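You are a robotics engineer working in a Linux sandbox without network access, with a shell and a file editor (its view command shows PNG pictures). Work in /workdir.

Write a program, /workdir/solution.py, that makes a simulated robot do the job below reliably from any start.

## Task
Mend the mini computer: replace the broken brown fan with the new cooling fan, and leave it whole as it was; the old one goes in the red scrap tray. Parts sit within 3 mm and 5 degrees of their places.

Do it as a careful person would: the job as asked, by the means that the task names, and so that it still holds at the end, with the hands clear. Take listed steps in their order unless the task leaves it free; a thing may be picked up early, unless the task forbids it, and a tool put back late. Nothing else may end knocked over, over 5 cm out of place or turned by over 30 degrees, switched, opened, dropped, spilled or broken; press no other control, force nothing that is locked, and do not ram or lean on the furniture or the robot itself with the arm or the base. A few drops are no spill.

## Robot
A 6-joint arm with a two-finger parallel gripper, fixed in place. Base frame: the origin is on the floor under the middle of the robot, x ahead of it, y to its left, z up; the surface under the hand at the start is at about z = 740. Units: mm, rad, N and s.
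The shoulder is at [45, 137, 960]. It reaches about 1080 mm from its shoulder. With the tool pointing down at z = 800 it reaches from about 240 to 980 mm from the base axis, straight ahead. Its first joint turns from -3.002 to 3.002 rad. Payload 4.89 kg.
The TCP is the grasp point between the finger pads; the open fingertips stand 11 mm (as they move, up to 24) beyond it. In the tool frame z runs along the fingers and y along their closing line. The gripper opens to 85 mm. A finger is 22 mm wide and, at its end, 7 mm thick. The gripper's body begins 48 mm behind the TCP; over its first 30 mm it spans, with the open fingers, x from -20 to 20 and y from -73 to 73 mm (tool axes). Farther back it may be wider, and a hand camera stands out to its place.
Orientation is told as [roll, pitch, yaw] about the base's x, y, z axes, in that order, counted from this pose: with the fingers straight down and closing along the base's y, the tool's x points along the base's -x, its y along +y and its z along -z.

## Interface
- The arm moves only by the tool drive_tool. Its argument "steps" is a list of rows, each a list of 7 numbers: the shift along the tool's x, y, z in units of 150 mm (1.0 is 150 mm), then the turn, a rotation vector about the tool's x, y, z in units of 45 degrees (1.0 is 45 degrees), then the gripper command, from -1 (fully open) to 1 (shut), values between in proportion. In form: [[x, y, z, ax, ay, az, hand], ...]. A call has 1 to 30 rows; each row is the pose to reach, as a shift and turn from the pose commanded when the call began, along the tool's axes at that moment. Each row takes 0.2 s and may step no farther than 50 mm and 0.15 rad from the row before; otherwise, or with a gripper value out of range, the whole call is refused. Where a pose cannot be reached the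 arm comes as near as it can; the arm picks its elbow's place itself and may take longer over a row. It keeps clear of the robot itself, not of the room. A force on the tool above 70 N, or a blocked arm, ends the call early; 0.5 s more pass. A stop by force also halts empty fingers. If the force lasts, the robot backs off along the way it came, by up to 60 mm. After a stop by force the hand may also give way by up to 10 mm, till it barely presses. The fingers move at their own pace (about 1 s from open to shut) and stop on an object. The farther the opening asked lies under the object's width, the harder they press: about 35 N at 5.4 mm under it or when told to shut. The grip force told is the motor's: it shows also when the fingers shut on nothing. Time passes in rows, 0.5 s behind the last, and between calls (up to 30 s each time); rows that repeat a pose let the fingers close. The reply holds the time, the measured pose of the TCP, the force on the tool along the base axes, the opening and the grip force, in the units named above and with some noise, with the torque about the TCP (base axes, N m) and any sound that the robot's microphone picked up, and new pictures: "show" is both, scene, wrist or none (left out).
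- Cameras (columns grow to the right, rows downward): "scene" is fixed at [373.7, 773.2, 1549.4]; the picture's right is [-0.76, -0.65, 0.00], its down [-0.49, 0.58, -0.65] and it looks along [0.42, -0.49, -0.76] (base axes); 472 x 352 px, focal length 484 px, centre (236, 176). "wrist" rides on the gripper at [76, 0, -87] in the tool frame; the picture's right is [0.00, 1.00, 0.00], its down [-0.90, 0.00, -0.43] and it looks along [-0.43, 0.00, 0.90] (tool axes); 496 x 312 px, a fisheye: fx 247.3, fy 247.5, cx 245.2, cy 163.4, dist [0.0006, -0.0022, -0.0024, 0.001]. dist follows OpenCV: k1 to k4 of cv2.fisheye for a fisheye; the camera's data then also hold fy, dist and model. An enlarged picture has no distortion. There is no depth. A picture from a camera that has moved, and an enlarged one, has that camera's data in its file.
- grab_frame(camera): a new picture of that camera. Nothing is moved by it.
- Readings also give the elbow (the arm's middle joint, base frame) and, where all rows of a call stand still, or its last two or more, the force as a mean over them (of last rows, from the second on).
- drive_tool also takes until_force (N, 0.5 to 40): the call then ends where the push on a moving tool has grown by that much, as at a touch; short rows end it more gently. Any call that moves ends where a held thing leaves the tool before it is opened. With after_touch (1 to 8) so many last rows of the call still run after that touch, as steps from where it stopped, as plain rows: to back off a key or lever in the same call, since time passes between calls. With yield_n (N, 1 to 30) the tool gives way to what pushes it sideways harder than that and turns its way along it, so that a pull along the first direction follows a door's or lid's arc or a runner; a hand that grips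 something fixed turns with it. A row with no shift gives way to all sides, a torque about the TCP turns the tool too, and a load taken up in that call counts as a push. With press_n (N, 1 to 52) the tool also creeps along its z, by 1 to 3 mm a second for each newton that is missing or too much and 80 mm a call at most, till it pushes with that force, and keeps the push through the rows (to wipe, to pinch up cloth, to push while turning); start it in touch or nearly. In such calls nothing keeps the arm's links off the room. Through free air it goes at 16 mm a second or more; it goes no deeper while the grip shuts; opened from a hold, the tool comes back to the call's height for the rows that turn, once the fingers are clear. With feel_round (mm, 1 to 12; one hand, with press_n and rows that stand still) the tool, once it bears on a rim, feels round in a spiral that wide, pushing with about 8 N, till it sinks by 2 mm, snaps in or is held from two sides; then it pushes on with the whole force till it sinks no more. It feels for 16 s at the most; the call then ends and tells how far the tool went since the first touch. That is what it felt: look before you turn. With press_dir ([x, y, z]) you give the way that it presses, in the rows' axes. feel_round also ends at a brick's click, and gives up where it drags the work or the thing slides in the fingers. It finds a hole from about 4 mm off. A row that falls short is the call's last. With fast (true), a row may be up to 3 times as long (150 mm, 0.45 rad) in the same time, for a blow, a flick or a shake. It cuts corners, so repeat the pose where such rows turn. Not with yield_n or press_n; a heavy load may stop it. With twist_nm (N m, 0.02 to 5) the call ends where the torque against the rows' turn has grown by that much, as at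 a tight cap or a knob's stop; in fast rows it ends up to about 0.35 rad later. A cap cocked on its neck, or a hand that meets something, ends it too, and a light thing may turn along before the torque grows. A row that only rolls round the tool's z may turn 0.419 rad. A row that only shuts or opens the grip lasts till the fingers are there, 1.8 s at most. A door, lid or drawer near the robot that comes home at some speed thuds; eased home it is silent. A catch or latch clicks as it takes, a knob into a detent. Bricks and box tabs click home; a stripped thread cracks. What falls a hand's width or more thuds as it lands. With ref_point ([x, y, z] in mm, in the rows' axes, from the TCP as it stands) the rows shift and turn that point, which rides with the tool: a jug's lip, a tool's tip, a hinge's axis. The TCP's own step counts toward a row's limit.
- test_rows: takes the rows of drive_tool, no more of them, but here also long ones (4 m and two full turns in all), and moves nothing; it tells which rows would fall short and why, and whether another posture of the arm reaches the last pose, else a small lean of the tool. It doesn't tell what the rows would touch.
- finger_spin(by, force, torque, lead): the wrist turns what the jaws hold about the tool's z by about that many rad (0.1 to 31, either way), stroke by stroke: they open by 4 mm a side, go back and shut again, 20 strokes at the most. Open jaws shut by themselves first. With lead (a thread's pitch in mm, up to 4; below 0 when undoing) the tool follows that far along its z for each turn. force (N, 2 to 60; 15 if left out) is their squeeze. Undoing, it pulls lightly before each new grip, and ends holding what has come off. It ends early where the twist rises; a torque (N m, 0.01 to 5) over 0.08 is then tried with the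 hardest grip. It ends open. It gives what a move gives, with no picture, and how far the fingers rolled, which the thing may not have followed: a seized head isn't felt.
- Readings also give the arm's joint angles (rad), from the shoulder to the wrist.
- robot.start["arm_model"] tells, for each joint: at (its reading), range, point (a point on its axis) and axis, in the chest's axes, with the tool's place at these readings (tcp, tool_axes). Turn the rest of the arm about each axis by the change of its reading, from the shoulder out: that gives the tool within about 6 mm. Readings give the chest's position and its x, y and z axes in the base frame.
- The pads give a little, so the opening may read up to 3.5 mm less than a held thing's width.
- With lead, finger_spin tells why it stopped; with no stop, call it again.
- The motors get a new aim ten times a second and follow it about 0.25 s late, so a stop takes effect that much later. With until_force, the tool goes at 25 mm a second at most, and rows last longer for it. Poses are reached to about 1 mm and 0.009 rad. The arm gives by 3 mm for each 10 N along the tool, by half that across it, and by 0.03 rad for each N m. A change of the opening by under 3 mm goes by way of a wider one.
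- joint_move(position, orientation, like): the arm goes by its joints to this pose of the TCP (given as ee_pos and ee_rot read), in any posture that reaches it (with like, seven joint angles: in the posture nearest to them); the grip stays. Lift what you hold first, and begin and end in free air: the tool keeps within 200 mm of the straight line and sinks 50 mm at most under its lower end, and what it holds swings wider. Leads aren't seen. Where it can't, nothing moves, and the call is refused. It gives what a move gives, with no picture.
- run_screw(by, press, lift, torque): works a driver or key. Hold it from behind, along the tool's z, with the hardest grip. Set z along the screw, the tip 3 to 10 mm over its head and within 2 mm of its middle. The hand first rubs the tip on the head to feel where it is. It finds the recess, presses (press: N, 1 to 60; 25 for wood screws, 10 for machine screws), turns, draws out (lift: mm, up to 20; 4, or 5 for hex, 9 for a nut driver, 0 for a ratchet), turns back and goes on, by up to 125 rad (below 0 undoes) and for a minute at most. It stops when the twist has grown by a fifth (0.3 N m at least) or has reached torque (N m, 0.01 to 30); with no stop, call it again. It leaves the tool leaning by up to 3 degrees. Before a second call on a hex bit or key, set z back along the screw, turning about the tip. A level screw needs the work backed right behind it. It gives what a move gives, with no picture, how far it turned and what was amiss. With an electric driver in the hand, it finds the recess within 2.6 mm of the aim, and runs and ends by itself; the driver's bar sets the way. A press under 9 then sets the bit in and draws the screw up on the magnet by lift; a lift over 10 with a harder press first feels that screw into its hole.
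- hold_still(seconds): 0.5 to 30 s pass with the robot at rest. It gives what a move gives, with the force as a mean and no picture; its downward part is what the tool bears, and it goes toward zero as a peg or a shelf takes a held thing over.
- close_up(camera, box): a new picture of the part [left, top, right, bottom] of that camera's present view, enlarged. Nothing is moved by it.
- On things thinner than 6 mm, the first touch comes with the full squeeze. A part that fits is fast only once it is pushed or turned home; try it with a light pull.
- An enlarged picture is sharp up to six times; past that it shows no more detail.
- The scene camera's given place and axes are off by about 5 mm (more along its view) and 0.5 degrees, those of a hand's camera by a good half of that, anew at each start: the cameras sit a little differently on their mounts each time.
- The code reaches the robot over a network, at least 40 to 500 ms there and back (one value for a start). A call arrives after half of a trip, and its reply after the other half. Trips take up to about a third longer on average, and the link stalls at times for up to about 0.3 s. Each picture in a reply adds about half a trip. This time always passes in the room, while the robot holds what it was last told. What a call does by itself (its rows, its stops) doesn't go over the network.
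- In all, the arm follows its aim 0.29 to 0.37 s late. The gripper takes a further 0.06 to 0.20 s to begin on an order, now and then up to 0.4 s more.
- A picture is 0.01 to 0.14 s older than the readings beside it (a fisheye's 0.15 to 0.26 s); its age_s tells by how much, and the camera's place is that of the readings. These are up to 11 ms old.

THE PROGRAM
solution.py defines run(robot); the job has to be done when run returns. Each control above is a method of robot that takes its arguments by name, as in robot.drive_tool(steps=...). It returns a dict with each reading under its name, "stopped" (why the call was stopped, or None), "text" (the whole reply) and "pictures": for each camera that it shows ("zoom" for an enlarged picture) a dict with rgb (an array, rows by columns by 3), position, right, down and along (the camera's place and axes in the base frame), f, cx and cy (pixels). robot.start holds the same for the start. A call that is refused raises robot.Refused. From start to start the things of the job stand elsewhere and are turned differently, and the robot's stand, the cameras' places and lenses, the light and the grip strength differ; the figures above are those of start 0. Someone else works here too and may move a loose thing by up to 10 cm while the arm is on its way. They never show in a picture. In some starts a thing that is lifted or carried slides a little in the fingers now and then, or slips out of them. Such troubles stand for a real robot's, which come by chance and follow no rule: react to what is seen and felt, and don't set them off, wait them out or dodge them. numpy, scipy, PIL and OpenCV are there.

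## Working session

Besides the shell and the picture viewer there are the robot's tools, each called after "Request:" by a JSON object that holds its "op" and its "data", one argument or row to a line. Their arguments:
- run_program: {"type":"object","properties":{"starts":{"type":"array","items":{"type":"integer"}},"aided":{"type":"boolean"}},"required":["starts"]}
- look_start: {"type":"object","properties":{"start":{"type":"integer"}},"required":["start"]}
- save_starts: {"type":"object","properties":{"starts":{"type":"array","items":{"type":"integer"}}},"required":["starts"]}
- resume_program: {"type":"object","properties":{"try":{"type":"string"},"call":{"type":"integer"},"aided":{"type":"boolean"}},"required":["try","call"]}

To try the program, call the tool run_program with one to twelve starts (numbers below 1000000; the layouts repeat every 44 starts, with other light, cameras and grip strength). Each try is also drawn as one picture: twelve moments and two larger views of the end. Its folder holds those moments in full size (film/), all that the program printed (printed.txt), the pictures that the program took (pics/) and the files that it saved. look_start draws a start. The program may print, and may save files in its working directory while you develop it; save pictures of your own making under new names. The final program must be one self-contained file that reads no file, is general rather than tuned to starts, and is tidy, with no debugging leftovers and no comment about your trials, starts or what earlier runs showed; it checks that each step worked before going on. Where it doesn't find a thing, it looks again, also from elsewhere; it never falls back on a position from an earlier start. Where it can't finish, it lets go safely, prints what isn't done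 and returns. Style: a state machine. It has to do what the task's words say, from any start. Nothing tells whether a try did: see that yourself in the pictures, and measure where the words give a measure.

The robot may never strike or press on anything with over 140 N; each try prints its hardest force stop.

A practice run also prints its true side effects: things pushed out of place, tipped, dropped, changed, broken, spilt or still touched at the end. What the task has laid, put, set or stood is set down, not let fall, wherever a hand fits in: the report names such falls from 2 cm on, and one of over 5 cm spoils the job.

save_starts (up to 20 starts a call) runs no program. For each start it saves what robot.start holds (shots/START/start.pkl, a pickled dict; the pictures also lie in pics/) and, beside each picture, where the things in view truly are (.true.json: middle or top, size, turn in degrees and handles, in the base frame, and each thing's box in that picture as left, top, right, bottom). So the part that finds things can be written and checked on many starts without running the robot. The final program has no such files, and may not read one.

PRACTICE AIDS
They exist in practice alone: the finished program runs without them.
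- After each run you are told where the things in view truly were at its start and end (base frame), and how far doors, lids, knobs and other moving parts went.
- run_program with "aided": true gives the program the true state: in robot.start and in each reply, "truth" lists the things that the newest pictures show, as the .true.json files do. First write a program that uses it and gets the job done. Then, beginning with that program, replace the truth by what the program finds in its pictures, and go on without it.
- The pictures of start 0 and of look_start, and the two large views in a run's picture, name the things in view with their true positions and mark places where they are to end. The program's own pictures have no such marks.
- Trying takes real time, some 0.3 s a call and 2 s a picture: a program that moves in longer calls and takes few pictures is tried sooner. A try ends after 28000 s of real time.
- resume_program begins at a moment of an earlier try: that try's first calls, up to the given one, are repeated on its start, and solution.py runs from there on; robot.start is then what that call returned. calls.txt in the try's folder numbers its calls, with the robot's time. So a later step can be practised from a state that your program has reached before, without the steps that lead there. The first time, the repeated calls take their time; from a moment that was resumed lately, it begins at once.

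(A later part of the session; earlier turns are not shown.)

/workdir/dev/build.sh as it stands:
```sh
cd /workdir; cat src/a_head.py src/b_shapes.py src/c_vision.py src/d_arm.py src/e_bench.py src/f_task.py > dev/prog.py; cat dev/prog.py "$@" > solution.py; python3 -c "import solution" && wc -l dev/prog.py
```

```bash
cd /workdir && cat src/f_task*
```

```text
# ---------------------------------------------------------------------------------------- handling

HOVER_Z = 852.0             # the least height from which the empty hand looks at a thing
CLEARANCE = 16.0            # how far the hand and its load pass over the highest thing on the table
SNAP_FORCE = 20.0           # the push, in N, that takes the clip and the lid home
UNUSABLE = 100.0            # the cost of a pose that the arm cannot take


def awkwardness(hand):
    """A cost for a twisted wrist and for a leaning hand, the more so if it leans away from the robot."""
    room, twist = posture(hand)
    outward = hand[:3, 2] @ level(0, 0, 0, polar(hand)[1])[:3, 0]
    unusable = max(abs(twist), abs(polar(hand)[3])) > 2.8 or tilt_of(hand) > 0.9 or room < 10 or meets_body(hand)
    return abs(twist) + 3 * tilt_of(hand) + 6 * max(outward, 0) + UNUSABLE * unusable


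class Handler:
    """Picks parts up and puts them down, looking before and checking after."""

    def __init__(self, robot):
        self.arm = Arm(robot)
        self.bench = Bench(robot, self.arm)
        self.troubles = Trouble, robot.Refused
        self.seats = {part: [seat] for part, seat in SEATS.items()}
        self.seats[NEW_FAN] = [SEATS[NEW_FAN] @ alike for alike in NEW_FAN.alike]
        self.width = 0.0
        self.failed_grips = []

    def travel_height(self, hand):
        """The height at which the hand, turned as in this pose, clears everything with what it holds."""
        bench = self.bench
        points, least = hand_points(40), HOVER_Z
        if bench.held is not None:
            points, least = np.r_[points, apply(bench.in_hand, bench.held.corners)], TABLE_Z
        return max(least, bench.skyline() + CLEARANCE - (points @ hand[2, :3]).min())

    def hover(self, hand):
        """The pose above everything from which the hand comes down to this one; None if that is out of reach."""
        height = self.travel_height(hand)
        above = at_height(hand @ level(0, 0, (height - hand[2, 3]) / max(hand[2, 2], 0.6)), height)
        return None if above[2, 3] < height - 6 or meets_body(above) else above

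    def glide(self, goal):
        if not np.allclose(goal[:3], self.arm.aim[:3], atol=[0.01, 0.01, 0.01, 1.5]):
            self.arm.move(goal, 40 if self.bench.held is None else 25)
        self.check_hold()

    def rise(self):
        aim = self.arm.aim
        self.glide(lifted(aim, max(at_height(aim, self.travel_height(aim))[2, 3] - aim[2, 3], 0)))

    def travel(self, hand):
        """Rise clear of everything and go to the point from which the hand comes down to this pose."""
        above = self.hover(hand)
        if above is None:
            raise Trouble("the arm does not reach over that place")
        self.rise()
        self.glide(above)

    def lost_hold(self):
        """True if the fingers have just lost their part."""
        bench, part = self.bench, self.bench.held
        if part is None or abs(self.arm.opening - self.width) < 4:
            return False
        bench.record(part, self.arm.pose @ bench.in_hand)
        bench.held = None
        return True

    def check_hold(self):
        if self.lost_hold():
            raise Trouble("the part slipped out of the fingers")

    def hand_cost(self, hand, width, part):
        """A cost for having the hand in this pose, with the fingers open round a part."""
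        cost = awkwardness(hand)
        if cost >= UNUSABLE or self.hover(hand) is None:
            return cost + 10 * UNUSABLE
        return cost + self.bench.crowding(hand, width, part)

    def best_grip(self, part):
        """The grip with room for the fingers that suits the arm, here and at the part's seat."""
        pose, case = self.bench.poses[part], self.bench.poses[CASE]

        def cost(grip):
            hand = pose @ grip.hand
            later = min(awkwardness(case @ seat @ grip.hand) for seat in self.seats[part])
            failures = sum(np.allclose(failed, hand, atol=[0.1, 0.1, 0.1, 4]) for failed in self.failed_grips)
            return grip.cost + self.hand_cost(hand, grip.width, part) + min(later, 20) / 2 + 4 * failures

        return min((grip for grip in part.grips if tilt_of(pose @ grip.hand) < 1.3), key=cost)

    def viewpoint(self, shape):
        pose = self.bench.poses[shape]
        if shape in SEATS:
            return pose @ self.best_grip(shape).hand
        return min((pose @ level(0, 0, 20, yaw) for yaw in (np.pi / 2, -np.pi / 2)), key=awkwardness)

    def measure_from_above(self, shape):
        """Go over a thing that lies flat and measure it; true if it was seen there."""
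        for _ in range(3):
            known = self.bench.poses[shape]
            self.travel(self.viewpoint(shape))
            if not self.bench.measure(shape):
                return False
            if distance(known, self.bench.poses[shape]) < 15:
                break
        return True

    def locate(self, shape):
        """Measure a thing, searching for it if it is not where it was: nearby, fallen over, and anywhere."""
        bench = self.bench
        if lies_flat(shape, bench.poses[shape]):
            if self.measure_from_above(shape) or bench.find(shape, 1) and self.measure_from_above(shape):
                return
        self.rise()
        if not (bench.study(shape) or bench.find(shape) and bench.study(shape)):
            raise Trouble(f"the {shape.name} is nowhere to be seen")

    def pick(self, part):
        """Take a part that has just been located, and lift it clear."""
        arm, bench = self.arm, self.bench
        grip = self.best_grip(part)
        self.width, hand = grip.width, bench.poses[part] @ grip.hand
        if self.hand_cost(hand, grip.width, part) > 10 * UNUSABLE:
            raise Trouble(f"the hand cannot get at the {part.name}")
        self.failed_grips.append(hand)
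        self.travel(hand)
        arm.open_to(grip.width + FINGER_ROOM)
        if arm.feel(hand, 5, step=3) and distance(arm.pose, hand) > 3:
            raise Trouble(f"the fingers met something on their way to the {part.name}")
        if not bench.is_still_there(part):
            raise Trouble(f"the {part.name} is no longer between the fingers")
        arm.open_to(0)
        if abs(arm.opening - grip.width) > 4:
            raise Trouble(f"the fingers missed the {part.name}")
        bench.held, bench.in_hand = part, between(arm.pose, bench.poses[part])
        stuck = arm.feel(lifted(arm.aim, min(14, headroom(arm.aim))), 30)
        arm.sounds = ""
        self.check_hold()
        if stuck:
            self.let_go()
            raise Trouble(f"the {part.name} does not come free")
        self.failed_grips.pop()
        self.rise()
        bench.measure_grip()

    def hangs_askew(self):
        return tilt_of(self.bench.in_hand) > 0.32

    def check_straight(self):
        if self.hangs_askew():
            raise Trouble(f"the {self.bench.held.name} hangs askew and has to be taken anew")

    def hand_for(self, places):
        """The place that suits the hand best, and the hand's pose with the held part there."""
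        to_hand, part = np.linalg.inv(self.bench.in_hand), self.bench.held
        best = min(places, key=lambda place: 8 * tilt_of(place) + self.hand_cost(place @ to_hand, self.width, part))
        return best, best @ to_hand

    def lower(self, place, force, step):
        """Lower the held part to a place until it touches; gives how far above that place it stopped."""
        arm, bench = self.arm, self.bench
        touched = arm.feel(lifted(place, -12 - 0.6 * force) @ np.linalg.inv(bench.in_hand), force, step)
        self.check_hold()
        if abs((arm.pose @ bench.in_hand)[2, 3] - place[2, 3]) > 2:
            bench.measure_grip()
        return (arm.pose @ bench.in_hand)[2, 3] - place[2, 3] if touched else np.inf

    def let_go(self, place=None):
        """Open the fingers and draw them back; a held part is then expected at the place, if one is given."""
        arm, bench = self.arm, self.bench
        if bench.held is not None:
            bench.record(bench.held, arm.pose @ bench.in_hand if place is None else place)
            bench.held = None
        arm.open_to(self.width + FINGER_ROOM)
        back = min(25, headroom(arm.aim))
        if arm.aim[2, 3] < HOVER_Z and back > 1:
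            arm.feel(arm.aim @ level(0, 0, back), 15, step=4)
        arm.regain_aim()

    def set_down(self, places, leeway=5.0):
        """Set the held part down in one of these poses; false if it meets something higher than the leeway."""
        place, hand = self.hand_for(places)
        self.travel(hand)
        self.bench.measure_grip()
        if self.lower(place, 4, 3) > leeway:
            self.rise()
            return False
        self.let_go(place)
        return True

    def park(self):
        """Lay the held part on a free piece of the table, as nearly upright as the hand can."""
        bench, part = self.bench, self.bench.held
        for leeway in 5, 10, 40:
            place = bench.parking_place(part)
            places = [place @ alike for alike in part.alike]
            if self.hangs_askew():
                turns = product(np.arange(8) * np.pi / 4, np.linspace(-0.88, 0.88, 23))
                places += [level(0, 0, 0, yaw) @ frame(turn=(0, pitch, 0)) @ bench.in_hand for yaw, pitch in turns]
                for pose in places:
                    pose[:3, 3] = *place[:2, 3], TABLE_Z + part.rest_height(pose)
            if self.set_down(places, leeway):
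                return
            bench.bare &= gap_to(part, place, bench.cells) > 0
        raise Trouble(f"the {part.name} cannot be set down")

    def insert(self, snap_force=0):
        """Put the held part on its seat in the case, measuring anew after each miss."""
        arm, bench, part = self.arm, self.bench, self.bench.held
        for nudge in (0, 0), (0, 0), (0.8, 0.8), (-0.8, -0.8):
            self.check_straight()
            self.travel(self.hand_for([bench.poses[CASE] @ seat for seat in self.seats[part]])[1])
            if part is not LID and not bench.measure(CASE, spread=3.0):
                self.park()
                self.locate(CASE)
                return
            if not bench.measure_grip():
                raise Trouble(f"the {part.name} does not sit in the fingers as it should")
            self.check_straight()
            place, hand = self.hand_for([bench.poses[CASE] @ seat @ level(*nudge, 0) for seat in self.seats[part]])
            arm.feel(at_height(hand, min(arm.aim[2, 3], hand[2, 3] + 14)), 5)
            self.check_hold()
            if abs(self.lower(place, 8, 1.2)) < 2.5:
                if snap_force:
                    self.lower(place, snap_force, 1.2)
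                self.let_go(place)
                return
            arm.feel(at_height(arm.aim, arm.aim[2, 3] + 8), 30)
            arm.regain_aim()
        raise Trouble(f"the {part.name} does not go onto its seat")

    def press_home(self, part):
        """Push on a part's handle with the shut fingers."""
        arm, pose = self.arm, self.bench.poses[part]
        top = min((lifted(pose @ alike, part.half[2] + finger_length(0)) for alike in part.alike), key=awkwardness)
        self.travel(top)
        arm.open_to(0)
        arm.feel(lifted(top, -18), SNAP_FORCE, step=1.5)
        arm.feel(at_height(top, top[2, 3] + 8), 15)
        arm.regain_aim()


# ----------------------------------------------------------------------------------- state machine

class Repair(Handler):
    """Each state looks whether its step is done.  If so it names the next state; if not it works at it."""

    MOST_VISITS = 12

    def run(self):
        steps = {
            self.survey: "find the computer, the new fan and the tray",
            self.calibrate_camera: "calibrate the hand camera",
            self.open_lid: "take the lid off",
            self.look_inside: "look into the case",
            self.remove_clip: "take the fan clip off",
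            self.scrap_old_fan: "put the old fan in the tray",
            self.fit_new_fan: "fit the new fan",
            self.fit_clip: "put the clip back",
            self.close_lid: "put the lid back",
            self.inspect: "check the result",
        }
        state, visits = self.survey, Counter()
        while state is not None and visits[state] < self.MOST_VISITS:
            visits[state] += 1
            try:
                state = state()
            except self.troubles as trouble:
                print(f"Trouble with the step to {steps[state]}: {trouble}")
                self.recover()
        self.withdraw()
        if state is None:
            print("Done: the new fan is in, the computer is closed and the old fan is in the tray.")
        else:
            print("Not done:", "; ".join(list(steps.values())[list(steps).index(state):]))

    def survey(self):
        arm, bench = self.arm, self.bench
        bench.poses.clear()
        scene = bench.wide_view("scene")
        for shape in LID, TRAY, NEW_FAN:
            bench.scan(shape, "scene", scene)
        if LID not in bench.poses and not bench.find(LID):
            raise Trouble("the computer is nowhere to be seen")
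        azimuth = polar(bench.poses[LID])[1]
        for radius, side in (680, 0), (520, 0.2), (520, -0.2):
            arm.move(from_polar(radius, azimuth + side, LOOKOUT_Z))
            view = bench.wide_view("wrist")
            for shape in LID, TRAY, NEW_FAN:
                if shape not in bench.poses or (side == 0 and not bench.measure(shape, spread=10.0)):
                    bench.scan(shape, "wrist", view)
            bench.poses[CASE] = lifted(bench.poses[LID], -SEATS[LID][2, 3])
        for shape in TRAY, NEW_FAN:
            if shape not in bench.poses and not bench.find(shape):
                raise Trouble(f"the {shape.name} is nowhere to be seen")
        return self.calibrate_camera

    def calibrate_camera(self):
        bench = self.bench
        lid, views, poses = bench.poses[LID], [], []
        radius, azimuth = polar(lid)[:2]
        for back, height, turn in (50, 900, np.pi / 2), (70, 890, 0), (0, 860, 0):
            hands = [level(*from_polar(radius - back, azimuth, 800)[:3, 3], yaw_of(lid) + turn + k) for k in (0, np.pi)]
            self.arm.move(at_height(min(hands, key=awkwardness), height))
            views.append(bench.close_view(LID, lid, 15))
            pose, quality = fit(LID, views[-1:], lid, (6, 6, 6, 0.005, 0.005, 0.06))
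            if quality < GOOD_FIT:
                return self.survey
            poses.append(pose)
        mount, lid, misfit = calibrate(views, poses)
        if misfit > 0.8:
            return self.survey
        bench.mounts["wrist"], bench.depth_doubt["wrist"] = mount, 0.0
        bench.poses.update({LID: lid, CASE: lifted(lid, -SEATS[LID][2, 3])})
        return self.open_lid

    def lies_aside(self, part):
        pose, case = self.bench.poses[part], self.bench.poses[CASE]
        on_table = abs(pose[2, 3] - TABLE_Z - part.rest_height()) < 3 and tilt_of(pose) < 0.06
        return on_table and gap_to(CASE, case, pose[None, :3, 3])[0] > 5

    def is_seated(self, part):
        seat, pose = self.bench.poses[CASE] @ SEATS[part], self.bench.poses[part]
        return distance(seat, pose) < 2.2 and any(angle_between(seat @ alike, pose) < 0.05 for alike in part.alike)

    def in_tray(self, part):
        corners = apply(between(self.bench.poses[TRAY], self.bench.poses[part]), part.corners)
        return (abs(corners[:, :2]) < TRAY.half[:2] - 2).all() and corners[:, 2].min() < -5

    def open_lid(self):
        self.locate(LID)
        if self.lies_aside(LID):
            return self.look_inside
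        self.pick(LID)
        self.park()
        return self.open_lid

    def look_inside(self):
        """The closed case looks the same both ways round; its insides tell which way it stands."""
        bench = self.bench
        closed = bench.poses[CASE]
        self.travel(self.viewpoint(CASE))
        if not any(bench.measure(CASE, closed @ alike) for alike in LID.alike):
            self.locate(CASE)
        case = bench.poses[CASE]
        self.seats[LID] = [SEATS[LID] @ LID.alike[int(between(closed, case)[0, 0] < 0)]]
        bench.poses.update({part: case @ SEATS[part] for part in (CLIP, OLD_FAN)})
        return self.remove_clip

    def remove_clip(self):
        self.locate(CLIP)
        if self.lies_aside(CLIP):
            return self.scrap_old_fan
        self.pick(CLIP)
        self.park()
        return self.remove_clip

    def bin_old_fan(self):
        """Work at the old fan; true once it is seen in the tray."""
        bench = self.bench
        self.locate(OLD_FAN)
        self.locate(TRAY)
        if self.in_tray(OLD_FAN):
            return True
        if tilt_of(bench.poses[OLD_FAN]) > np.pi / 2:
            bench.poses[OLD_FAN] = bench.poses[OLD_FAN] @ UPSIDE_DOWN       # scrap may lie either way up
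        self.pick(OLD_FAN)
        self.check_straight()
        middle = lifted(bench.poses[TRAY], TRAY_FLOOR - TRAY.half[2] + OLD_FAN.half[2])
        if not self.set_down([middle @ alike for alike in OLD_FAN.alike]):
            raise Trouble("the old fan meets something above the floor of the tray")
        return False

    def scrap_old_fan(self):
        return self.fit_new_fan if self.bin_old_fan() else self.scrap_old_fan

    def fit_new_fan(self):
        self.locate(NEW_FAN)
        if self.is_seated(NEW_FAN):
            return self.fit_clip
        self.pick(NEW_FAN)
        self.insert()
        return self.fit_new_fan

    def snap_on(self, part):
        """Work at a part that snaps on; true once it is seen on its seat and was heard to snap."""
        arm = self.arm
        self.locate(part)
        if self.is_seated(part):
            if arm.sounds.rfind("snap") <= arm.sounds.rfind("pop"):
                self.press_home(part)
            if arm.sounds.rfind("snap") > arm.sounds.rfind("pop"):
                return True
        self.pick(part)
        self.insert(SNAP_FORCE)
        return False

    def fit_clip(self):
        return self.close_lid if self.snap_on(CLIP) else self.fit_clip

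    def close_lid(self):
        if self.lies_aside(LID):
            self.locate(CASE)
        return self.inspect if self.snap_on(LID) else self.close_lid

    def inspect(self):
        return None if self.bin_old_fan() else self.inspect

    def recover(self):
        """Free the hand so that the step can begin afresh: park its part, or else lower it where it is."""
        arm = self.arm
        for remedy in self.park, self.park, self.park, lambda: arm.feel(at_height(arm.aim, TABLE_Z), 4):
            if not self.lost_hold() and self.bench.held is not None:
                with suppress(*self.troubles):
                    remedy()
        with suppress(*self.troubles):
            self.let_go()

    def withdraw(self):
        with suppress(*self.troubles):
            self.rise()
            self.arm.move(from_polar(550, polar(self.arm.aim)[1], LOOKOUT_Z))
            self.arm.open_to(85)


def run(robot):
    Repair(robot).run()
```

```bash
cd /workdir && cat dev/hook.py && cat dev/sum.py && sh dev/build.sh dev/hook.py && grep -n "truth" solution.py | head
```

```text
# ---- development hook (not part of the final program)
import pickle as _pk, time as _tm, traceback as _tb
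_LOG=[]; _FITS=[]; _S={}
def _f(T): return '%7.1f %6.1f %6.1f yaw %6.1f tilt %4.1f'%(*T[:3,3],np.degrees(yaw_of(T)),np.degrees(tilt_of(T)))
def _l(*a): _LOG.append('%6.1f c%-3d '%(_S['r'].arm.reading['time'] if 'r' in _S else 0,_S.get('n',0))+' '.join(str(x) for x in a))
_fit=fit
def _vs(views): return [(dict(v.picture,rgb=cv2.imencode('.png',v.picture['rgb'])[1]),between(v.told,v.camera),v.table_colour,v.blockers,v.case) for v in views]
def fit(shape,views,guess,spread,*a,**k):
    p,q=_fit(shape,views,guess,spread,*a,**k)
    if _S.get('in'): _l('      attitude',_f(p),'q %.2f'%q); return p,q
    _l('   fit#%d'%len(_FITS),shape.name,_f(p),'q %.2f'%q,'e%.2f'%share_of(v.edge_tally(shape,p,.3) for v in views),'6d' if spread[3] or spread[4] else '')
    _FITS.append((shape.name,_vs(views),guess,p,q)); return p,q
_tum=fit_fallen
def fit_fallen(shape,views,around,reach):
    _S['in']=1; t=_tm.process_time(); p,q=_tum(shape,views,around,reach); _S['in']=0
    _l('   fit#%d'%len(_FITS),shape.name,_f(p),'q %.2f'%q,'FALLEN',reach,'%.0fs'%(_tm.process_time()-t))
    _FITS.append((shape.name,_vs(views),level(*around),p,q)); return p,q
def _wrap(cls,name,after=None):
    f=getattr(cls,name)
    def g(self,*a,**k):
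        if not after: _l(name,*[x.name for x in a if isinstance(x,Shape)],*[x for x in a if isinstance(x,str)])
        r=f(self,*a,**k)
        if after: after(self,r,a)
        return r
    setattr(cls,name,g)
for _n in ('survey','calibrate_camera','open_lid','look_inside','remove_clip','scrap_old_fan','fit_new_fan','fit_clip','close_lid','inspect','recover'): _wrap(Repair,_n)
for _n in ('locate','pick','park','insert','press_home','let_go'): _wrap(Handler,_n)
for _n in ('find','scan','study'): _wrap(Bench,_n)
def _d(s,r,a): _l('      drive',_f(s.pose),'err',np.round(s.pose[:3,3]-s.aim[:3,3],1),'F',s.reading['wrist_force'],'o',s.opening,s.reading.get('heard') or '',(r or '')[:70])
_wrap(Arm,'drive',_d)
_wrap(Handler,'lower',lambda s,r,a:_l('  lower ->',round(r,1)))
_wrap(Bench,'measure_grip',lambda s,r,a:_l('  in hand',r,np.round(s.in_hand[:3,3],1),np.round(np.degrees(turn_of(s.in_hand)),1)))
_bg=Handler.best_grip
def _bg2(s,part):
    g=_bg(s,part); h=s.bench.poses[part]@g.hand
    if g.cost>0.01: _l('  grip w',g.width,'rel tilt %.0f'%np.degrees(tilt_of(g.hand)),_f(h),'cost %.1f'%s.hand_cost(h,g.width,part))
    return g
Handler.best_grip=_bg2
_ti=Trouble.__init__
def _ti2(s,*a): Exception.__init__(s,*a); _l('  TROUBLE',*a)
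Trouble.__init__=_ti2
_cal=calibrate
def calibrate(v,p):
    r=_cal(v,p); _l('  mount',np.round(r[0][:3,3],1),np.round(np.degrees(turn_of(r[0])),2),'misfit %.2f'%r[2]); return r
_print=print
def print(*a): _l('PRINT',*a); _print(*[str(x)[:130] for x in a])
class _R:
    def __init__(s,r): s._r=r
    def __getattr__(s,n):
        v=getattr(s._r,n)
        if n in ('start','Refused'): return v
        def g(**k):
            r=v(**k); _S['n']=_S.get('n',0)+1
            for t in r.get('truth') or []:
                if 'centre' in t and 'leaf' not in t['name']:
                    c=(t['centre'],t['yaw'],t['tilt'])
                    if _S.get(t['name'])!=c: _S[t['name']]=c; _l('        TRUTH',t['name'],*c)
            return r
        return g
def run(robot):
    t=_tm.process_time()
    try:
        _S['r']=Repair(_R(robot)); _S['r'].run()
    except Exception: _l(_tb.format_exc()); raise
    finally:
        _l('cpu',round(_tm.process_time()-t)); open('log.txt','w').write('\n'.join(_LOG)+'\n'); _pk.dump(_FITS,open('fits.pkl','wb'))
# short summary of the logs of a batch
import sys,re,glob
for d in sorted(sum([glob.glob('runs/'+a+'*') for a in sys.argv[1:]],[]),key=lambda s:(s[5:8],int(s.split('start')[1]))):
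    try: L=open(d+'/log.txt').read().split('\n')
    except Exception: print(d,'no log'); continue
    low=[l.split('->')[1].strip() for l in L if 'lower ->' in l]
    q={}
    for l in L:
        m=re.search(r'fit#\d+ ([a-z ]+?) +[-\d].* q (\S+)',l)
        if m and float(m[2])>0.6: q.setdefault(m[1],[]).append(float(m[2]))
    print(d[5:],'lower',' '.join(low),'| find',sum(' find ' in l for l in L),'press',sum('press_home' in l for l in L),'| minq',' '.join('%s %.2f'%(k[:3],min(v)) for k,v in q.items()),'|',L[-2][-8:])
    for l in L:
        if 'PRINT' in l and 'Done' not in l or 'Error' in l: print('     ',l[:170])
1288 dev/prog.py
1344:            for t in r.get('truth') or []:
```

Request:
{"op": "run_program", "data": {
  "starts": [100,101,102,103,104,105,106,107,108,109,110,111]
}}

```text
start 100: the program ran to its end; ended at 285 s after 147 calls; force stops 0; side effects: none; picture: runs/021_start100/film.png
truly, at the start (base frame, mm): mini computer case middle [718.0, 487.0, 770.0], turned -95.0 degrees; cooling fan middle [645.0, 301.0, 747.0], turned -162.0 degrees; vented lid middle [718.0, 487.0, 805.0], turned -95.0 degrees; red scrap tray top [686.0, 163.0, 744.0], turned -141.0 degrees
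truly, at the end (base frame, mm): mini computer case middle [718.0, 487.0, 770.0], turned -95.0 degrees; vented lid middle [718.0, 487.0, 805.0], turned -94.0 degrees; broken brown fan middle [687.0, 163.0, 751.0], turned -141.0 degrees; red scrap tray top [686.0, 163.0, 744.0], turned -141.0 degrees; red scrap tray middle [686.0, 163.0, 752.0], turned -141.0 degrees; computer leaflet middle [950.0, 322.0, 873.0], turned -88.0 degrees
Done: the new fan is in, the computer is closed and the old fan is in the tray.

start 101: the program ran to its end; ended at 297 s after 142 calls; force stops 0; side effects: none; picture: runs/021_start101/film.png
truly, at the start (base frame, mm): mini computer case middle [606.0, 492.0, 770.0], turned -87.0 degrees; cooling fan middle [749.0, 249.0, 747.0], turned -32.0 degrees; vented lid middle [606.0, 492.0, 805.0], turned -87.0 degrees; red scrap tray top [591.0, 275.0, 744.0], turned -34.0 degrees
truly, at the end (base frame, mm): mini computer case middle [606.0, 492.0, 770.0], turned -86.0 degrees; vented lid middle [606.0, 492.0, 805.0], turned -87.0 degrees; broken brown fan middle [592.0, 276.0, 751.0], turned -34.0 degrees; red scrap tray top [591.0, 275.0, 744.0], turned -34.0 degrees; red scrap tray middle [591.0, 275.0, 752.0], turned -34.0 degrees
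Done: the new fan is in, the computer is closed and the old fan is in the tray.

start 102: the program ran to its end; ended at 307 s after 138 calls; force stops 0; side effects: none; picture: runs/021_start102/film.png
truly, at the start (base frame, mm): mini computer case middle [701.0, 413.0, 770.0], turned -3.0 degrees; cooling fan middle [615.0, 217.0, 747.0], turned -94.0 degrees; vented lid middle [701.0, 413.0, 805.0], turned -3.0 degrees; red scrap tray top [761.0, 184.0, 744.0], turned -116.0 degrees; red scrap tray middle [761.0, 184.0, 752.0], turned -116.0 degrees
truly, at the end (base frame, mm): mini computer case middle [700.0, 413.0, 770.0], turned -3.0 degrees; vented lid middle [700.0, 413.0, 805.0], turned -3.0 degrees; broken brown fan middle [762.0, 183.0, 751.0], turned -115.0 degrees; red scrap tray top [761.0, 184.0, 744.0], turned -116.0 degrees; red scrap tray middle [761.0, 184.0, 752.0], turned -116.0 degrees
Done: the new fan is in, the computer is closed and the old fan is in the tray.

start 103: the program ran to its end; ended at 305 s after 148 calls; force stops 0; side effects: none; picture: runs/021_start103/film.png
truly, at the start (base frame, mm): mini computer case middle [765.0, 461.0, 770.0], turned -64.0 degrees; cooling fan middle [683.0, 244.0, 747.0], turned -136.0 degrees; vented lid middle [765.0, 461.0, 805.0], turned -64.0 degrees; red scrap tray top [685.0, 76.0, 744.0], turned -105.0 degrees
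truly, at the end (base frame, mm): mini computer case middle [765.0, 461.0, 770.0], turned -64.0 degrees; vented lid middle [765.0, 461.0, 805.0], turned -64.0 degrees; broken brown fan middle [685.0, 74.0, 751.0], turned -105.0 degrees; red scrap tray top [685.0, 76.0, 744.0], turned -105.0 degrees; red scrap tray middle [685.0, 76.0, 752.0], turned -105.0 degrees
Done: the new fan is in, the computer is closed and the old fan is in the tray.

start 104: the program ran to its end; ended at 342 s after 144 calls; force stops 0; side effects: none; picture: runs/021_start104/film.png
truly, at the start (base frame, mm): mini computer case middle [629.0, 474.0, 770.0], turned -97.0 degrees; cooling fan middle [655.0, 210.0, 747.0], turned -124.0 degrees; vented lid middle [629.0, 474.0, 805.0], turned -97.0 degrees; red scrap tray top [809.0, 266.0, 744.0], turned -144.0 degrees; red scrap tray middle [809.0, 266.0, 752.0], turned -144.0 degrees
truly, at the end (base frame, mm): mini computer case middle [628.0, 474.0, 770.0], turned -97.0 degrees; vented lid middle [628.0, 474.0, 805.0], turned -97.0 degrees; broken brown fan middle [810.0, 266.0, 751.0], turned -144.0 degrees; red scrap tray top [809.0, 266.0, 744.0], turned -144.0 degrees; red scrap tray middle [809.0, 266.0, 752.0], turned -144.0 degrees
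Done: the new fan is in, the computer is closed and the old fan is in the tray.

start 105: the program ran to its end; ended at 303 s after 142 calls; force stops 0; side effects: none; picture: runs/021_start105/film.png
truly, at the start (base frame, mm): mini computer case middle [664.0, 681.0, 770.0], turned -59.0 degrees; cooling fan middle [679.0, 444.0, 747.0], turned 95.0 degrees; vented lid middle [664.0, 681.0, 805.0], turned -59.0 degrees; red scrap tray top [668.0, 310.0, 744.0], turned -69.0 degrees
truly, at the end (base frame, mm): mini computer case middle [664.0, 681.0, 770.0], turned -59.0 degrees; vented lid middle [664.0, 681.0, 805.0], turned -59.0 degrees; broken brown fan middle [671.0, 311.0, 751.0], turned -69.0 degrees; red scrap tray top [668.0, 310.0, 744.0], turned -69.0 degrees; red scrap tray middle [668.0, 310.0, 752.0], turned -69.0 degrees
Done: the new fan is in, the computer is closed and the old fan is in the tray.

start 106: the program ran to its end; ended at 335 s after 148 calls; force stops 0; side effects: none; picture: runs/021_start106/film.png
truly, at the start (base frame, mm): mini computer case middle [723.0, 507.0, 770.0], turned -52.0 degrees; cooling fan middle [731.0, 302.0, 747.0], turned -3.0 degrees; vented lid middle [723.0, 507.0, 805.0], turned -52.0 degrees; red scrap tray top [771.0, 167.0, 744.0], turned -78.0 degrees
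truly, at the end (base frame, mm): mini computer case middle [723.0, 507.0, 770.0], turned -52.0 degrees; vented lid middle [723.0, 507.0, 805.0], turned -52.0 degrees; broken brown fan middle [773.0, 168.0, 751.0], turned -78.0 degrees; red scrap tray top [771.0, 167.0, 744.0], turned -78.0 degrees; red scrap tray middle [771.0, 167.0, 752.0], turned -78.0 degrees
Done: the new fan is in, the computer is closed and the old fan is in the tray.

start 107: the program ran to its end; ended at 444 s after 176 calls; force stops 0; side effects: none; picture: runs/021_start107/film.png
truly, at the start (base frame, mm): mini computer case middle [608.0, 441.0, 770.0], turned -118.0 degrees; cooling fan middle [762.0, 429.0, 747.0], turned -98.0 degrees; vented lid middle [608.0, 441.0, 805.0], turned -118.0 degrees; red scrap tray top [877.0, 203.0, 744.0], turned -124.0 degrees
truly, at the end (base frame, mm): mini computer case middle [607.0, 441.0, 770.0], turned -118.0 degrees; vented lid middle [607.0, 441.0, 805.0], turned -118.0 degrees; broken brown fan middle [878.0, 203.0, 751.0], turned -123.0 degrees; red scrap tray top [877.0, 203.0, 744.0], turned -124.0 degrees; red scrap tray middle [877.0, 203.0, 752.0], turned -124.0 degrees
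Trouble with the step to put the clip back: stopped in row 9: the held thing left the tool; the commanded pose is now the measured
Trouble with the step to put the clip back: the clip is no longer between the fingers
Done: the new fan is in, the computer is closed and the old fan is in the tray.

start 108: the program ran to its end; ended at 493 s after 176 calls; force stops 0; side effects: none; picture: runs/021_start108/film.png
truly, at the start (base frame, mm): mini computer case middle [732.0, 546.0, 770.0], turned -40.0 degrees; cooling fan middle [743.0, 268.0, 747.0], turned 148.0 degrees; vented lid middle [732.0, 546.0, 805.0], turned -40.0 degrees; red scrap tray top [573.0, 279.0, 744.0], turned 9.0 degrees
truly, at the end (base frame, mm): mini computer case middle [732.0, 546.0, 770.0], turned -40.0 degrees; vented lid middle [732.0, 546.0, 805.0], turned -40.0 degrees; broken brown fan middle [575.0, 277.0, 751.0], turned -81.0 degrees; red scrap tray top [573.0, 279.0, 744.0], turned 9.0 degrees; red scrap tray middle [573.0, 279.0, 752.0], turned 9.0 degrees
Trouble with the step to put the old fan in the tray: stopped in row 18: the held thing left the tool; the commanded pose is now t
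Done: the new fan is in, the computer is closed and the old fan is in the tray.

start 109: the program ran to its end; ended at 337 s after 142 calls; force stops 0; side effects: none; picture: runs/021_start109/film.png
truly, at the start (base frame, mm): mini computer case middle [720.0, 427.0, 770.0], turned -141.0 degrees; cooling fan middle [508.0, 309.0, 747.0], turned -56.0 degrees; vented lid middle [720.0, 427.0, 805.0], turned -141.0 degrees; red scrap tray top [658.0, 170.0, 744.0], turned -114.0 degrees; red scrap tray middle [658.0, 170.0, 752.0], turned -114.0 degrees
truly, at the end (base frame, mm): mini computer case middle [720.0, 427.0, 770.0], turned -141.0 degrees; vented lid middle [720.0, 427.0, 805.0], turned -141.0 degrees; broken brown fan middle [659.0, 170.0, 751.0], turned -114.0 degrees; red scrap tray top [658.0, 170.0, 744.0], turned -114.0 degrees; red scrap tray middle [658.0, 170.0, 752.0], turned -114.0 degrees
Done: the new fan is in, the computer is closed and the old fan is in the tray.

start 110: the program ran to its end; ended at 270 s after 142 calls; force stops 0; side effects: none; picture: runs/021_start110/film.png
truly, at the start (base frame, mm): mini computer case middle [818.0, 67.0, 770.0], turned -163.0 degrees; cooling fan middle [888.0, -199.0, 747.0], turned 85.0 degrees; vented lid middle [818.0, 67.0, 805.0], turned -163.0 degrees; red scrap tray top [716.0, -174.0, 744.0], turned -156.0 degrees
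truly, at the end (base frame, mm): mini computer case middle [817.0, 68.0, 770.0], turned -163.0 degrees; vented lid middle [817.0, 68.0, 805.0], turned -163.0 degrees; broken brown fan middle [716.0, -172.0, 751.0], turned -156.0 degrees; red scrap tray top [716.0, -174.0, 744.0], turned -156.0 degrees; red scrap tray middle [716.0, -174.0, 752.0], turned -156.0 degrees
Done: the new fan is in, the computer is closed and the old fan is in the tray.

start 111: the program ran to its end; ended at 277 s after 141 calls; force stops 0; side effects: none; picture: runs/021_start111/film.png
truly, at the start (base frame, mm): mini computer case middle [573.0, 471.0, 770.0], turned -82.0 degrees; cooling fan middle [718.0, 319.0, 747.0], turned -81.0 degrees; vented lid middle [573.0, 471.0, 805.0], turned -82.0 degrees; red scrap tray top [621.0, 173.0, 744.0], turned -98.0 degrees; red scrap tray middle [621.0, 173.0, 752.0], turned -98.0 degrees
truly, at the end (base frame, mm): mini computer case middle [573.0, 472.0, 770.0], turned -82.0 degrees; vented lid middle [573.0, 472.0, 805.0], turned -82.0 degrees; broken brown fan middle [622.0, 173.0, 751.0], turned -99.0 degrees; red scrap tray top [621.0, 173.0, 744.0], turned -98.0 degrees; red scrap tray middle [621.0, 173.0, 752.0], turned -98.0 degrees
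Done: the new fan is in, the computer is closed and the old fan is in the tray.
```

View /workdir/runs/021_start100/film.png

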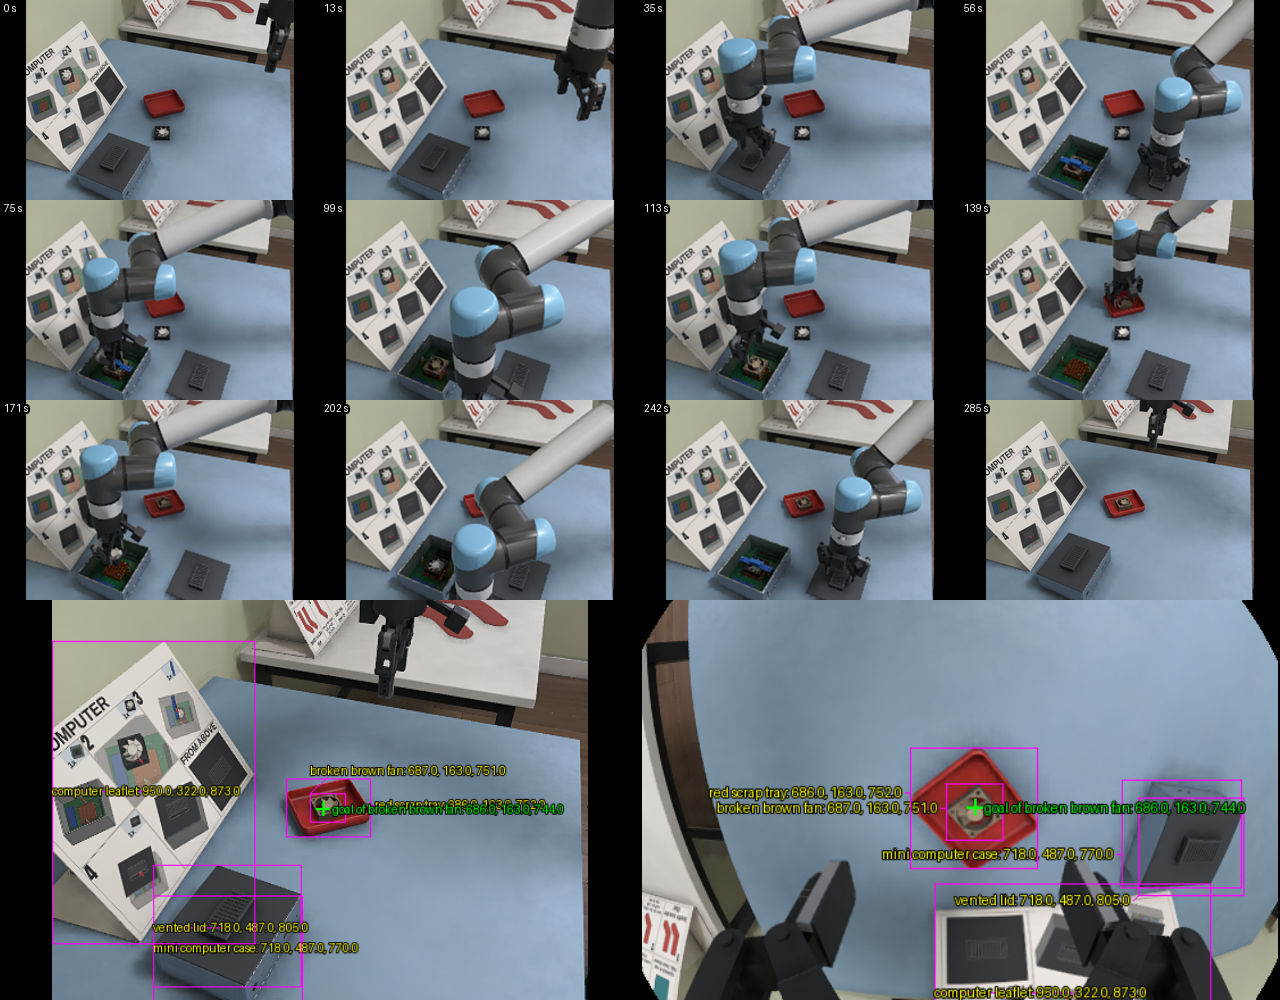

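```bash
cd /workdir && python3 dev/sum.py 021_ && ls runs/021_start100 runs/021_start100/film && cat runs/021_start100/printed.txt && grep -rl leaflet shots/*/pics/*.true.json | wc -l; ls dev | grep -i leaf; ls pics | head
```

```text
021_start100 lower -0.0 -1.9 -0.1 0.1 -0.1 -0.1 1.5 0.2 | find 0 press 0 | minq lid 0.91 tra 0.84 new 0.84 cas 0.80 cli 0.83 old 0.86 | 7 cpu 33
021_start101 lower 0.2 0.1 0.2 -0.0 0.3 0.3 1.3 -0.1 | find 0 press 0 | minq lid 0.93 tra 0.85 new 0.88 cas 0.83 cli 0.84 old 0.90 | 2 cpu 31
021_start102 lower -0.1 0.1 0.1 -0.3 0.3 0.3 1.6 0.3 | find 0 press 0 | minq lid 0.96 tra 0.89 new 0.87 cas 0.85 cli 0.86 old 0.91 | 8 cpu 28
021_start103 lower 0.0 -0.1 0.2 -0.2 0.4 0.4 1.2 -0.2 | find 0 press 0 | minq lid 0.94 tra 0.69 new 0.78 cas 0.83 cli 0.84 old 0.87 | 8 cpu 33
021_start104 lower -0.1 -0.2 0.1 -0.3 0.6 0.6 1.3 0.3 | find 0 press 0 | minq lid 0.96 tra 0.77 new 0.89 cas 0.83 cli 0.86 old 0.89 | 4 cpu 30
021_start105 lower 0.2 0.3 0.4 0.0 0.6 0.6 1.4 0.3 | find 0 press 0 | minq lid 0.90 tra 0.74 new 0.91 cas 0.84 cli 0.84 old 0.90 | 2 cpu 28
021_start106 lower -0.5 0.4 0.2 0.1 0.9 0.9 4.3 1.0 0.1 | find 0 press 0 | minq lid 0.95 tra 0.61 new 0.85 cas 0.86 cli 0.86 old 0.88 | 8 cpu 30
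021_start107 lower -0.2 -0.1 0.2 -0.3 0.6 0.6 1.3 0.1 | find 1 press 0 | minq lid 0.94 tra 0.79 new 0.89 cas 0.83 cli 0.84 old 0.89 | 6 cpu 56
       242.7 c105 PRINT Trouble with the step to put the clip back: stopped in row 9: the held thing left the tool; the commanded pose is now the measured one
       317.0 c123 PRINT Trouble with the step to put the clip back: the clip is no longer between the fingers
021_start108 lower 0.1 -0.0 -0.1 0.5 0.5 0.5 1.5 0.5 | find 0 press 0 | minq lid 0.95 tra 0.88 new 0.92 cas 0.87 cli 0.87 old 0.83 | 6 cpu 61
       158.6 c69  PRINT Trouble with the step to put the old fan in the tray: stopped in row 18: the held thing left the tool; the commanded pose is now the measured one
021_start109 lower 0.3 0.1 -0.4 0.1 0.1 0.1 1.6 0.2 | find 0 press 0 | minq lid 0.95 tra 0.85 new 0.77 cas 0.84 cli 0.86 old 0.90 | 2 cpu 30
021_start110 lower 0.6 -0.1 -0.1 -0.2 -0.0 -0.0 1.5 0.3 | find 0 press 0 | minq lid 0.96 tra 0.64 new 0.88 cas 0.79 cli 0.86 old 0.90 | 2 cpu 29
021_start111 lower 0.4 0.1 -0.0 -0.2 -0.1 -0.1 1.7 0.1 | find 0 press 0 | minq lid 0.95 tra 0.80 new 0.87 cas 0.82 cli 0.84 old 0.92 | 1 cpu 29
runs/021_start100:
calls.txt
film
film.png
fits.pkl
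log.txt
pics
printed.txt
solution.py

runs/021_start100/film:
00_0s.png
01_13s.png
02_35s.png
03_56s.png
04_75s.png
05_99s.png
06_113s.png
07_139s.png
08_171s.png
09_202s.png
10_242s.png
11_285s.png
Done: the new fan is in, the computer is closed and the old fan is in the tray.
0
```

```bash
cd /workdir && cat dev/ctx.sh; grep -n -B22 -A30 "lower -> 4.3" runs/021_start106/log.txt | cut -c1-190
```

```text
# ctx.sh rundir pattern before after
grep -B${3:-8} -A${4:-8} "$2" runs/$1/log.txt | cut -c1-175
169- 263.1 c116 locate case
170- 263.1 c117    fit#41 case   723.0  508.0  770.0 yaw  -52.3 tilt  0.0 q 0.86 e0.84 
171- 263.1 c117 locate lid
172- 270.3 c118       drive   550.2  369.2  852.3 yaw  -52.3 tilt  0.2 err [ 0.2 -1.   0.3] F [0.2, 0.0, -0.2] o 28.7  
173- 270.3 c119    fit#42 lid   549.9  369.8  752.0 yaw  127.7 tilt  0.0 q 0.98 e0.98 
174- 270.3 c119 pick lid
175- 273.0 c120       drive   550.2  369.3  852.3 yaw  -52.3 tilt  0.2 err [ 0.2 -0.9  0.3] F [-0.6, -0.2, 0.1] o 56.0  
176- 279.2 c121       drive   550.5  370.0  775.0 yaw  -52.3 tilt  0.1 err [ 0.6  0.2 -0.1] F [0.2, 0.4, -0.5] o 55.3  
177- 279.2 c122    fit#43 lid   550.2  370.0  752.0 yaw  127.7 tilt  0.1 q 0.99 e0.98 6d
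178- 282.0 c123       drive   550.3  370.7  775.2 yaw  -52.2 tilt  0.1 err [0.4 0.9 0.1] F [0.2, -0.1, 0.1] o 39.8  
179- 284.6 c124       drive   549.9  369.0  789.3 yaw  -52.3 tilt  0.1 err [ 0.  -0.8  0.2] F [0.2, 0.4, -1.3] o 39.8  
180- 286.9 c125       drive   549.8  369.2  851.0 yaw  -52.3 tilt  0.1 err [-0.1 -0.6 -0.3] F [0.6, -0.4, 0.1] o 39.8  
181- 286.9 c126    fit#44 lid   550.6  370.1  827.7 yaw  127.6 tilt  0.0 q 0.97 e0.96 6d
182- 286.9 c126   in hand True [ -0.2   1.1 -23.3] [0.000e+00 1.000e-01 1.799e+02]
183- 286.9 c126 insert
184- 292.4 c127       drive   721.4  507.3  851.8 yaw  -52.3 tilt  0.1 err [-0.7  0.1  0.5] F [-0.2, -0.7, -1.2] o 39.8  
185- 292.4 c128    fit#45 lid   722.3  508.5  828.5 yaw  127.6 tilt  0.1 q 0.97 e0.96 6d
186- 292.4 c128   in hand True [ -0.4   1.5 -23.3] [  0.    0.3 179.9]
187- 295.4 c129       drive   721.9  507.9  842.6 yaw  -52.3 tilt  0.1 err [-0.1  1.1  0.3] F [-0.4, 0.2, -1.8] o 39.8  
188- 298.9 c130       drive   722.6  507.3  832.4 yaw  -52.2 tilt  0.1 err [ 0.6  0.5 20.9] F [1.2, 0.6, -1.4] o 39.8  stopped in row 12: the force on the tool changed by as much as was ask
189- 298.9 c131    fit#46 lid   723.3  508.4  809.3 yaw  127.6 tilt  0.1 q 0.97 e0.96 6d
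190- 298.9 c131   in hand True [ -0.4   1.2 -23.1] [1.000e-01 3.000e-01 1.798e+02]
191: 298.9 c131   lower -> 4.3
192- 301.9 c132       drive   721.5  507.0  841.1 yaw  -52.3 tilt  0.1 err [-0.5  0.2  0.7] F [-0.1, 0.9, -0.8] o 39.8  
193- 304.9 c134       drive   721.7  506.9  851.3 yaw  -52.3 tilt  0.1 err [ 0.2 -0.1  0.1] F [0.1, 0.8, -1.1] o 39.8  
194- 304.9 c135    fit#47 lid   722.5  508.0  828.1 yaw  127.6 tilt  0.1 q 0.98 e0.97 6d
195- 304.9 c135   in hand True [ -0.4   1.3 -23.2] [  0.    0.3 179.9]
196- 307.9 c136       drive   721.8  506.9  842.3 yaw  -52.3 tilt  0.1 err [-0.3  0.   0.1] F [0.6, -0.3, -0.5] o 39.8  
197- 311.9 c137       drive   722.8  507.2  829.2 yaw  -52.3 tilt  0.1 err [ 0.7  0.3 17.8] F [1.5, -0.1, -0.2] o 39.8  stopped in row 15: the force on the tool changed by as much as was ask
198- 311.9 c137   lower -> 1.0
199- 314.7 c138       drive   722.9  507.6  828.3 yaw  -52.2 tilt  0.1 err [ 0.8  0.7 24.1] F [-0.6, -1.4, 1.6] o 39.8 snap stopped in row 10: the force on the tool changed by as much as was
200- 314.7 c138   lower -> 0.1
201- 314.7 c138 let_go
202- 316.6 c139       drive   722.9  507.6  828.2 yaw  -52.2 tilt  0.1 err [ 0.8  0.7 -0.1] F [0.4, -0.6, 0.9] o 56.0  
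203- 319.0 c140       drive   722.7  506.8  853.9 yaw  -52.2 tilt  0.1 err [ 0.6 -0.1  0.6] F [0.0, 0.2, 0.1] o 56.0  
204- 320.2 c141 close_lid
205- 320.2 c141 locate lid
206- 322.1 c142       drive   722.6  506.6  855.8 yaw  -52.2 tilt  0.1 err [-0.1 -0.2  0.1] F [-0.6, 0.4, 0.7] o 56.0  
207- 322.1 c143    fit#48 lid   724.0  508.6  805.0 yaw  127.7 tilt  0.0 q 0.98 e0.97 
208- 322.1 c143 inspect
209- 322.1 c143 locate old fan
210- 327.5 c144       drive   772.2  167.6  855.6 yaw   11.8 tilt  0.1 err [ 0.8 -0.3 -0. ] F [-0.7, -0.3, -0.2] o 56.0  
211- 327.5 c145    fit#49 old fan   773.7  168.4  751.5 yaw  -77.9 tilt  0.0 q 0.90 e0.95 
212- 327.5 c145 locate tray
213- 327.5 c146    fit#50 tray   771.9  168.0  752.5 yaw  102.0 tilt  0.0 q 0.98 e0.97 
214- 332.9 c147       drive   594.7  125.9 1019.8 yaw   -0.8 tilt  0.0 err [-0.6 -0.4 -0.2] F [0.1, 0.3, 0.0] o 56.0  
215- 334.5 c148       drive   594.7  125.9 1019.7 yaw   -0.8 tilt  0.0 err [-0.6 -0.4 -0.3] F [-0.6, 0.0, -0.2] o 85.2  
216- 334.5 c148 PRINT Done: the new fan is in, the computer is closed and the old fan is in the tray.
217- 334.5 c148 cpu 30
```

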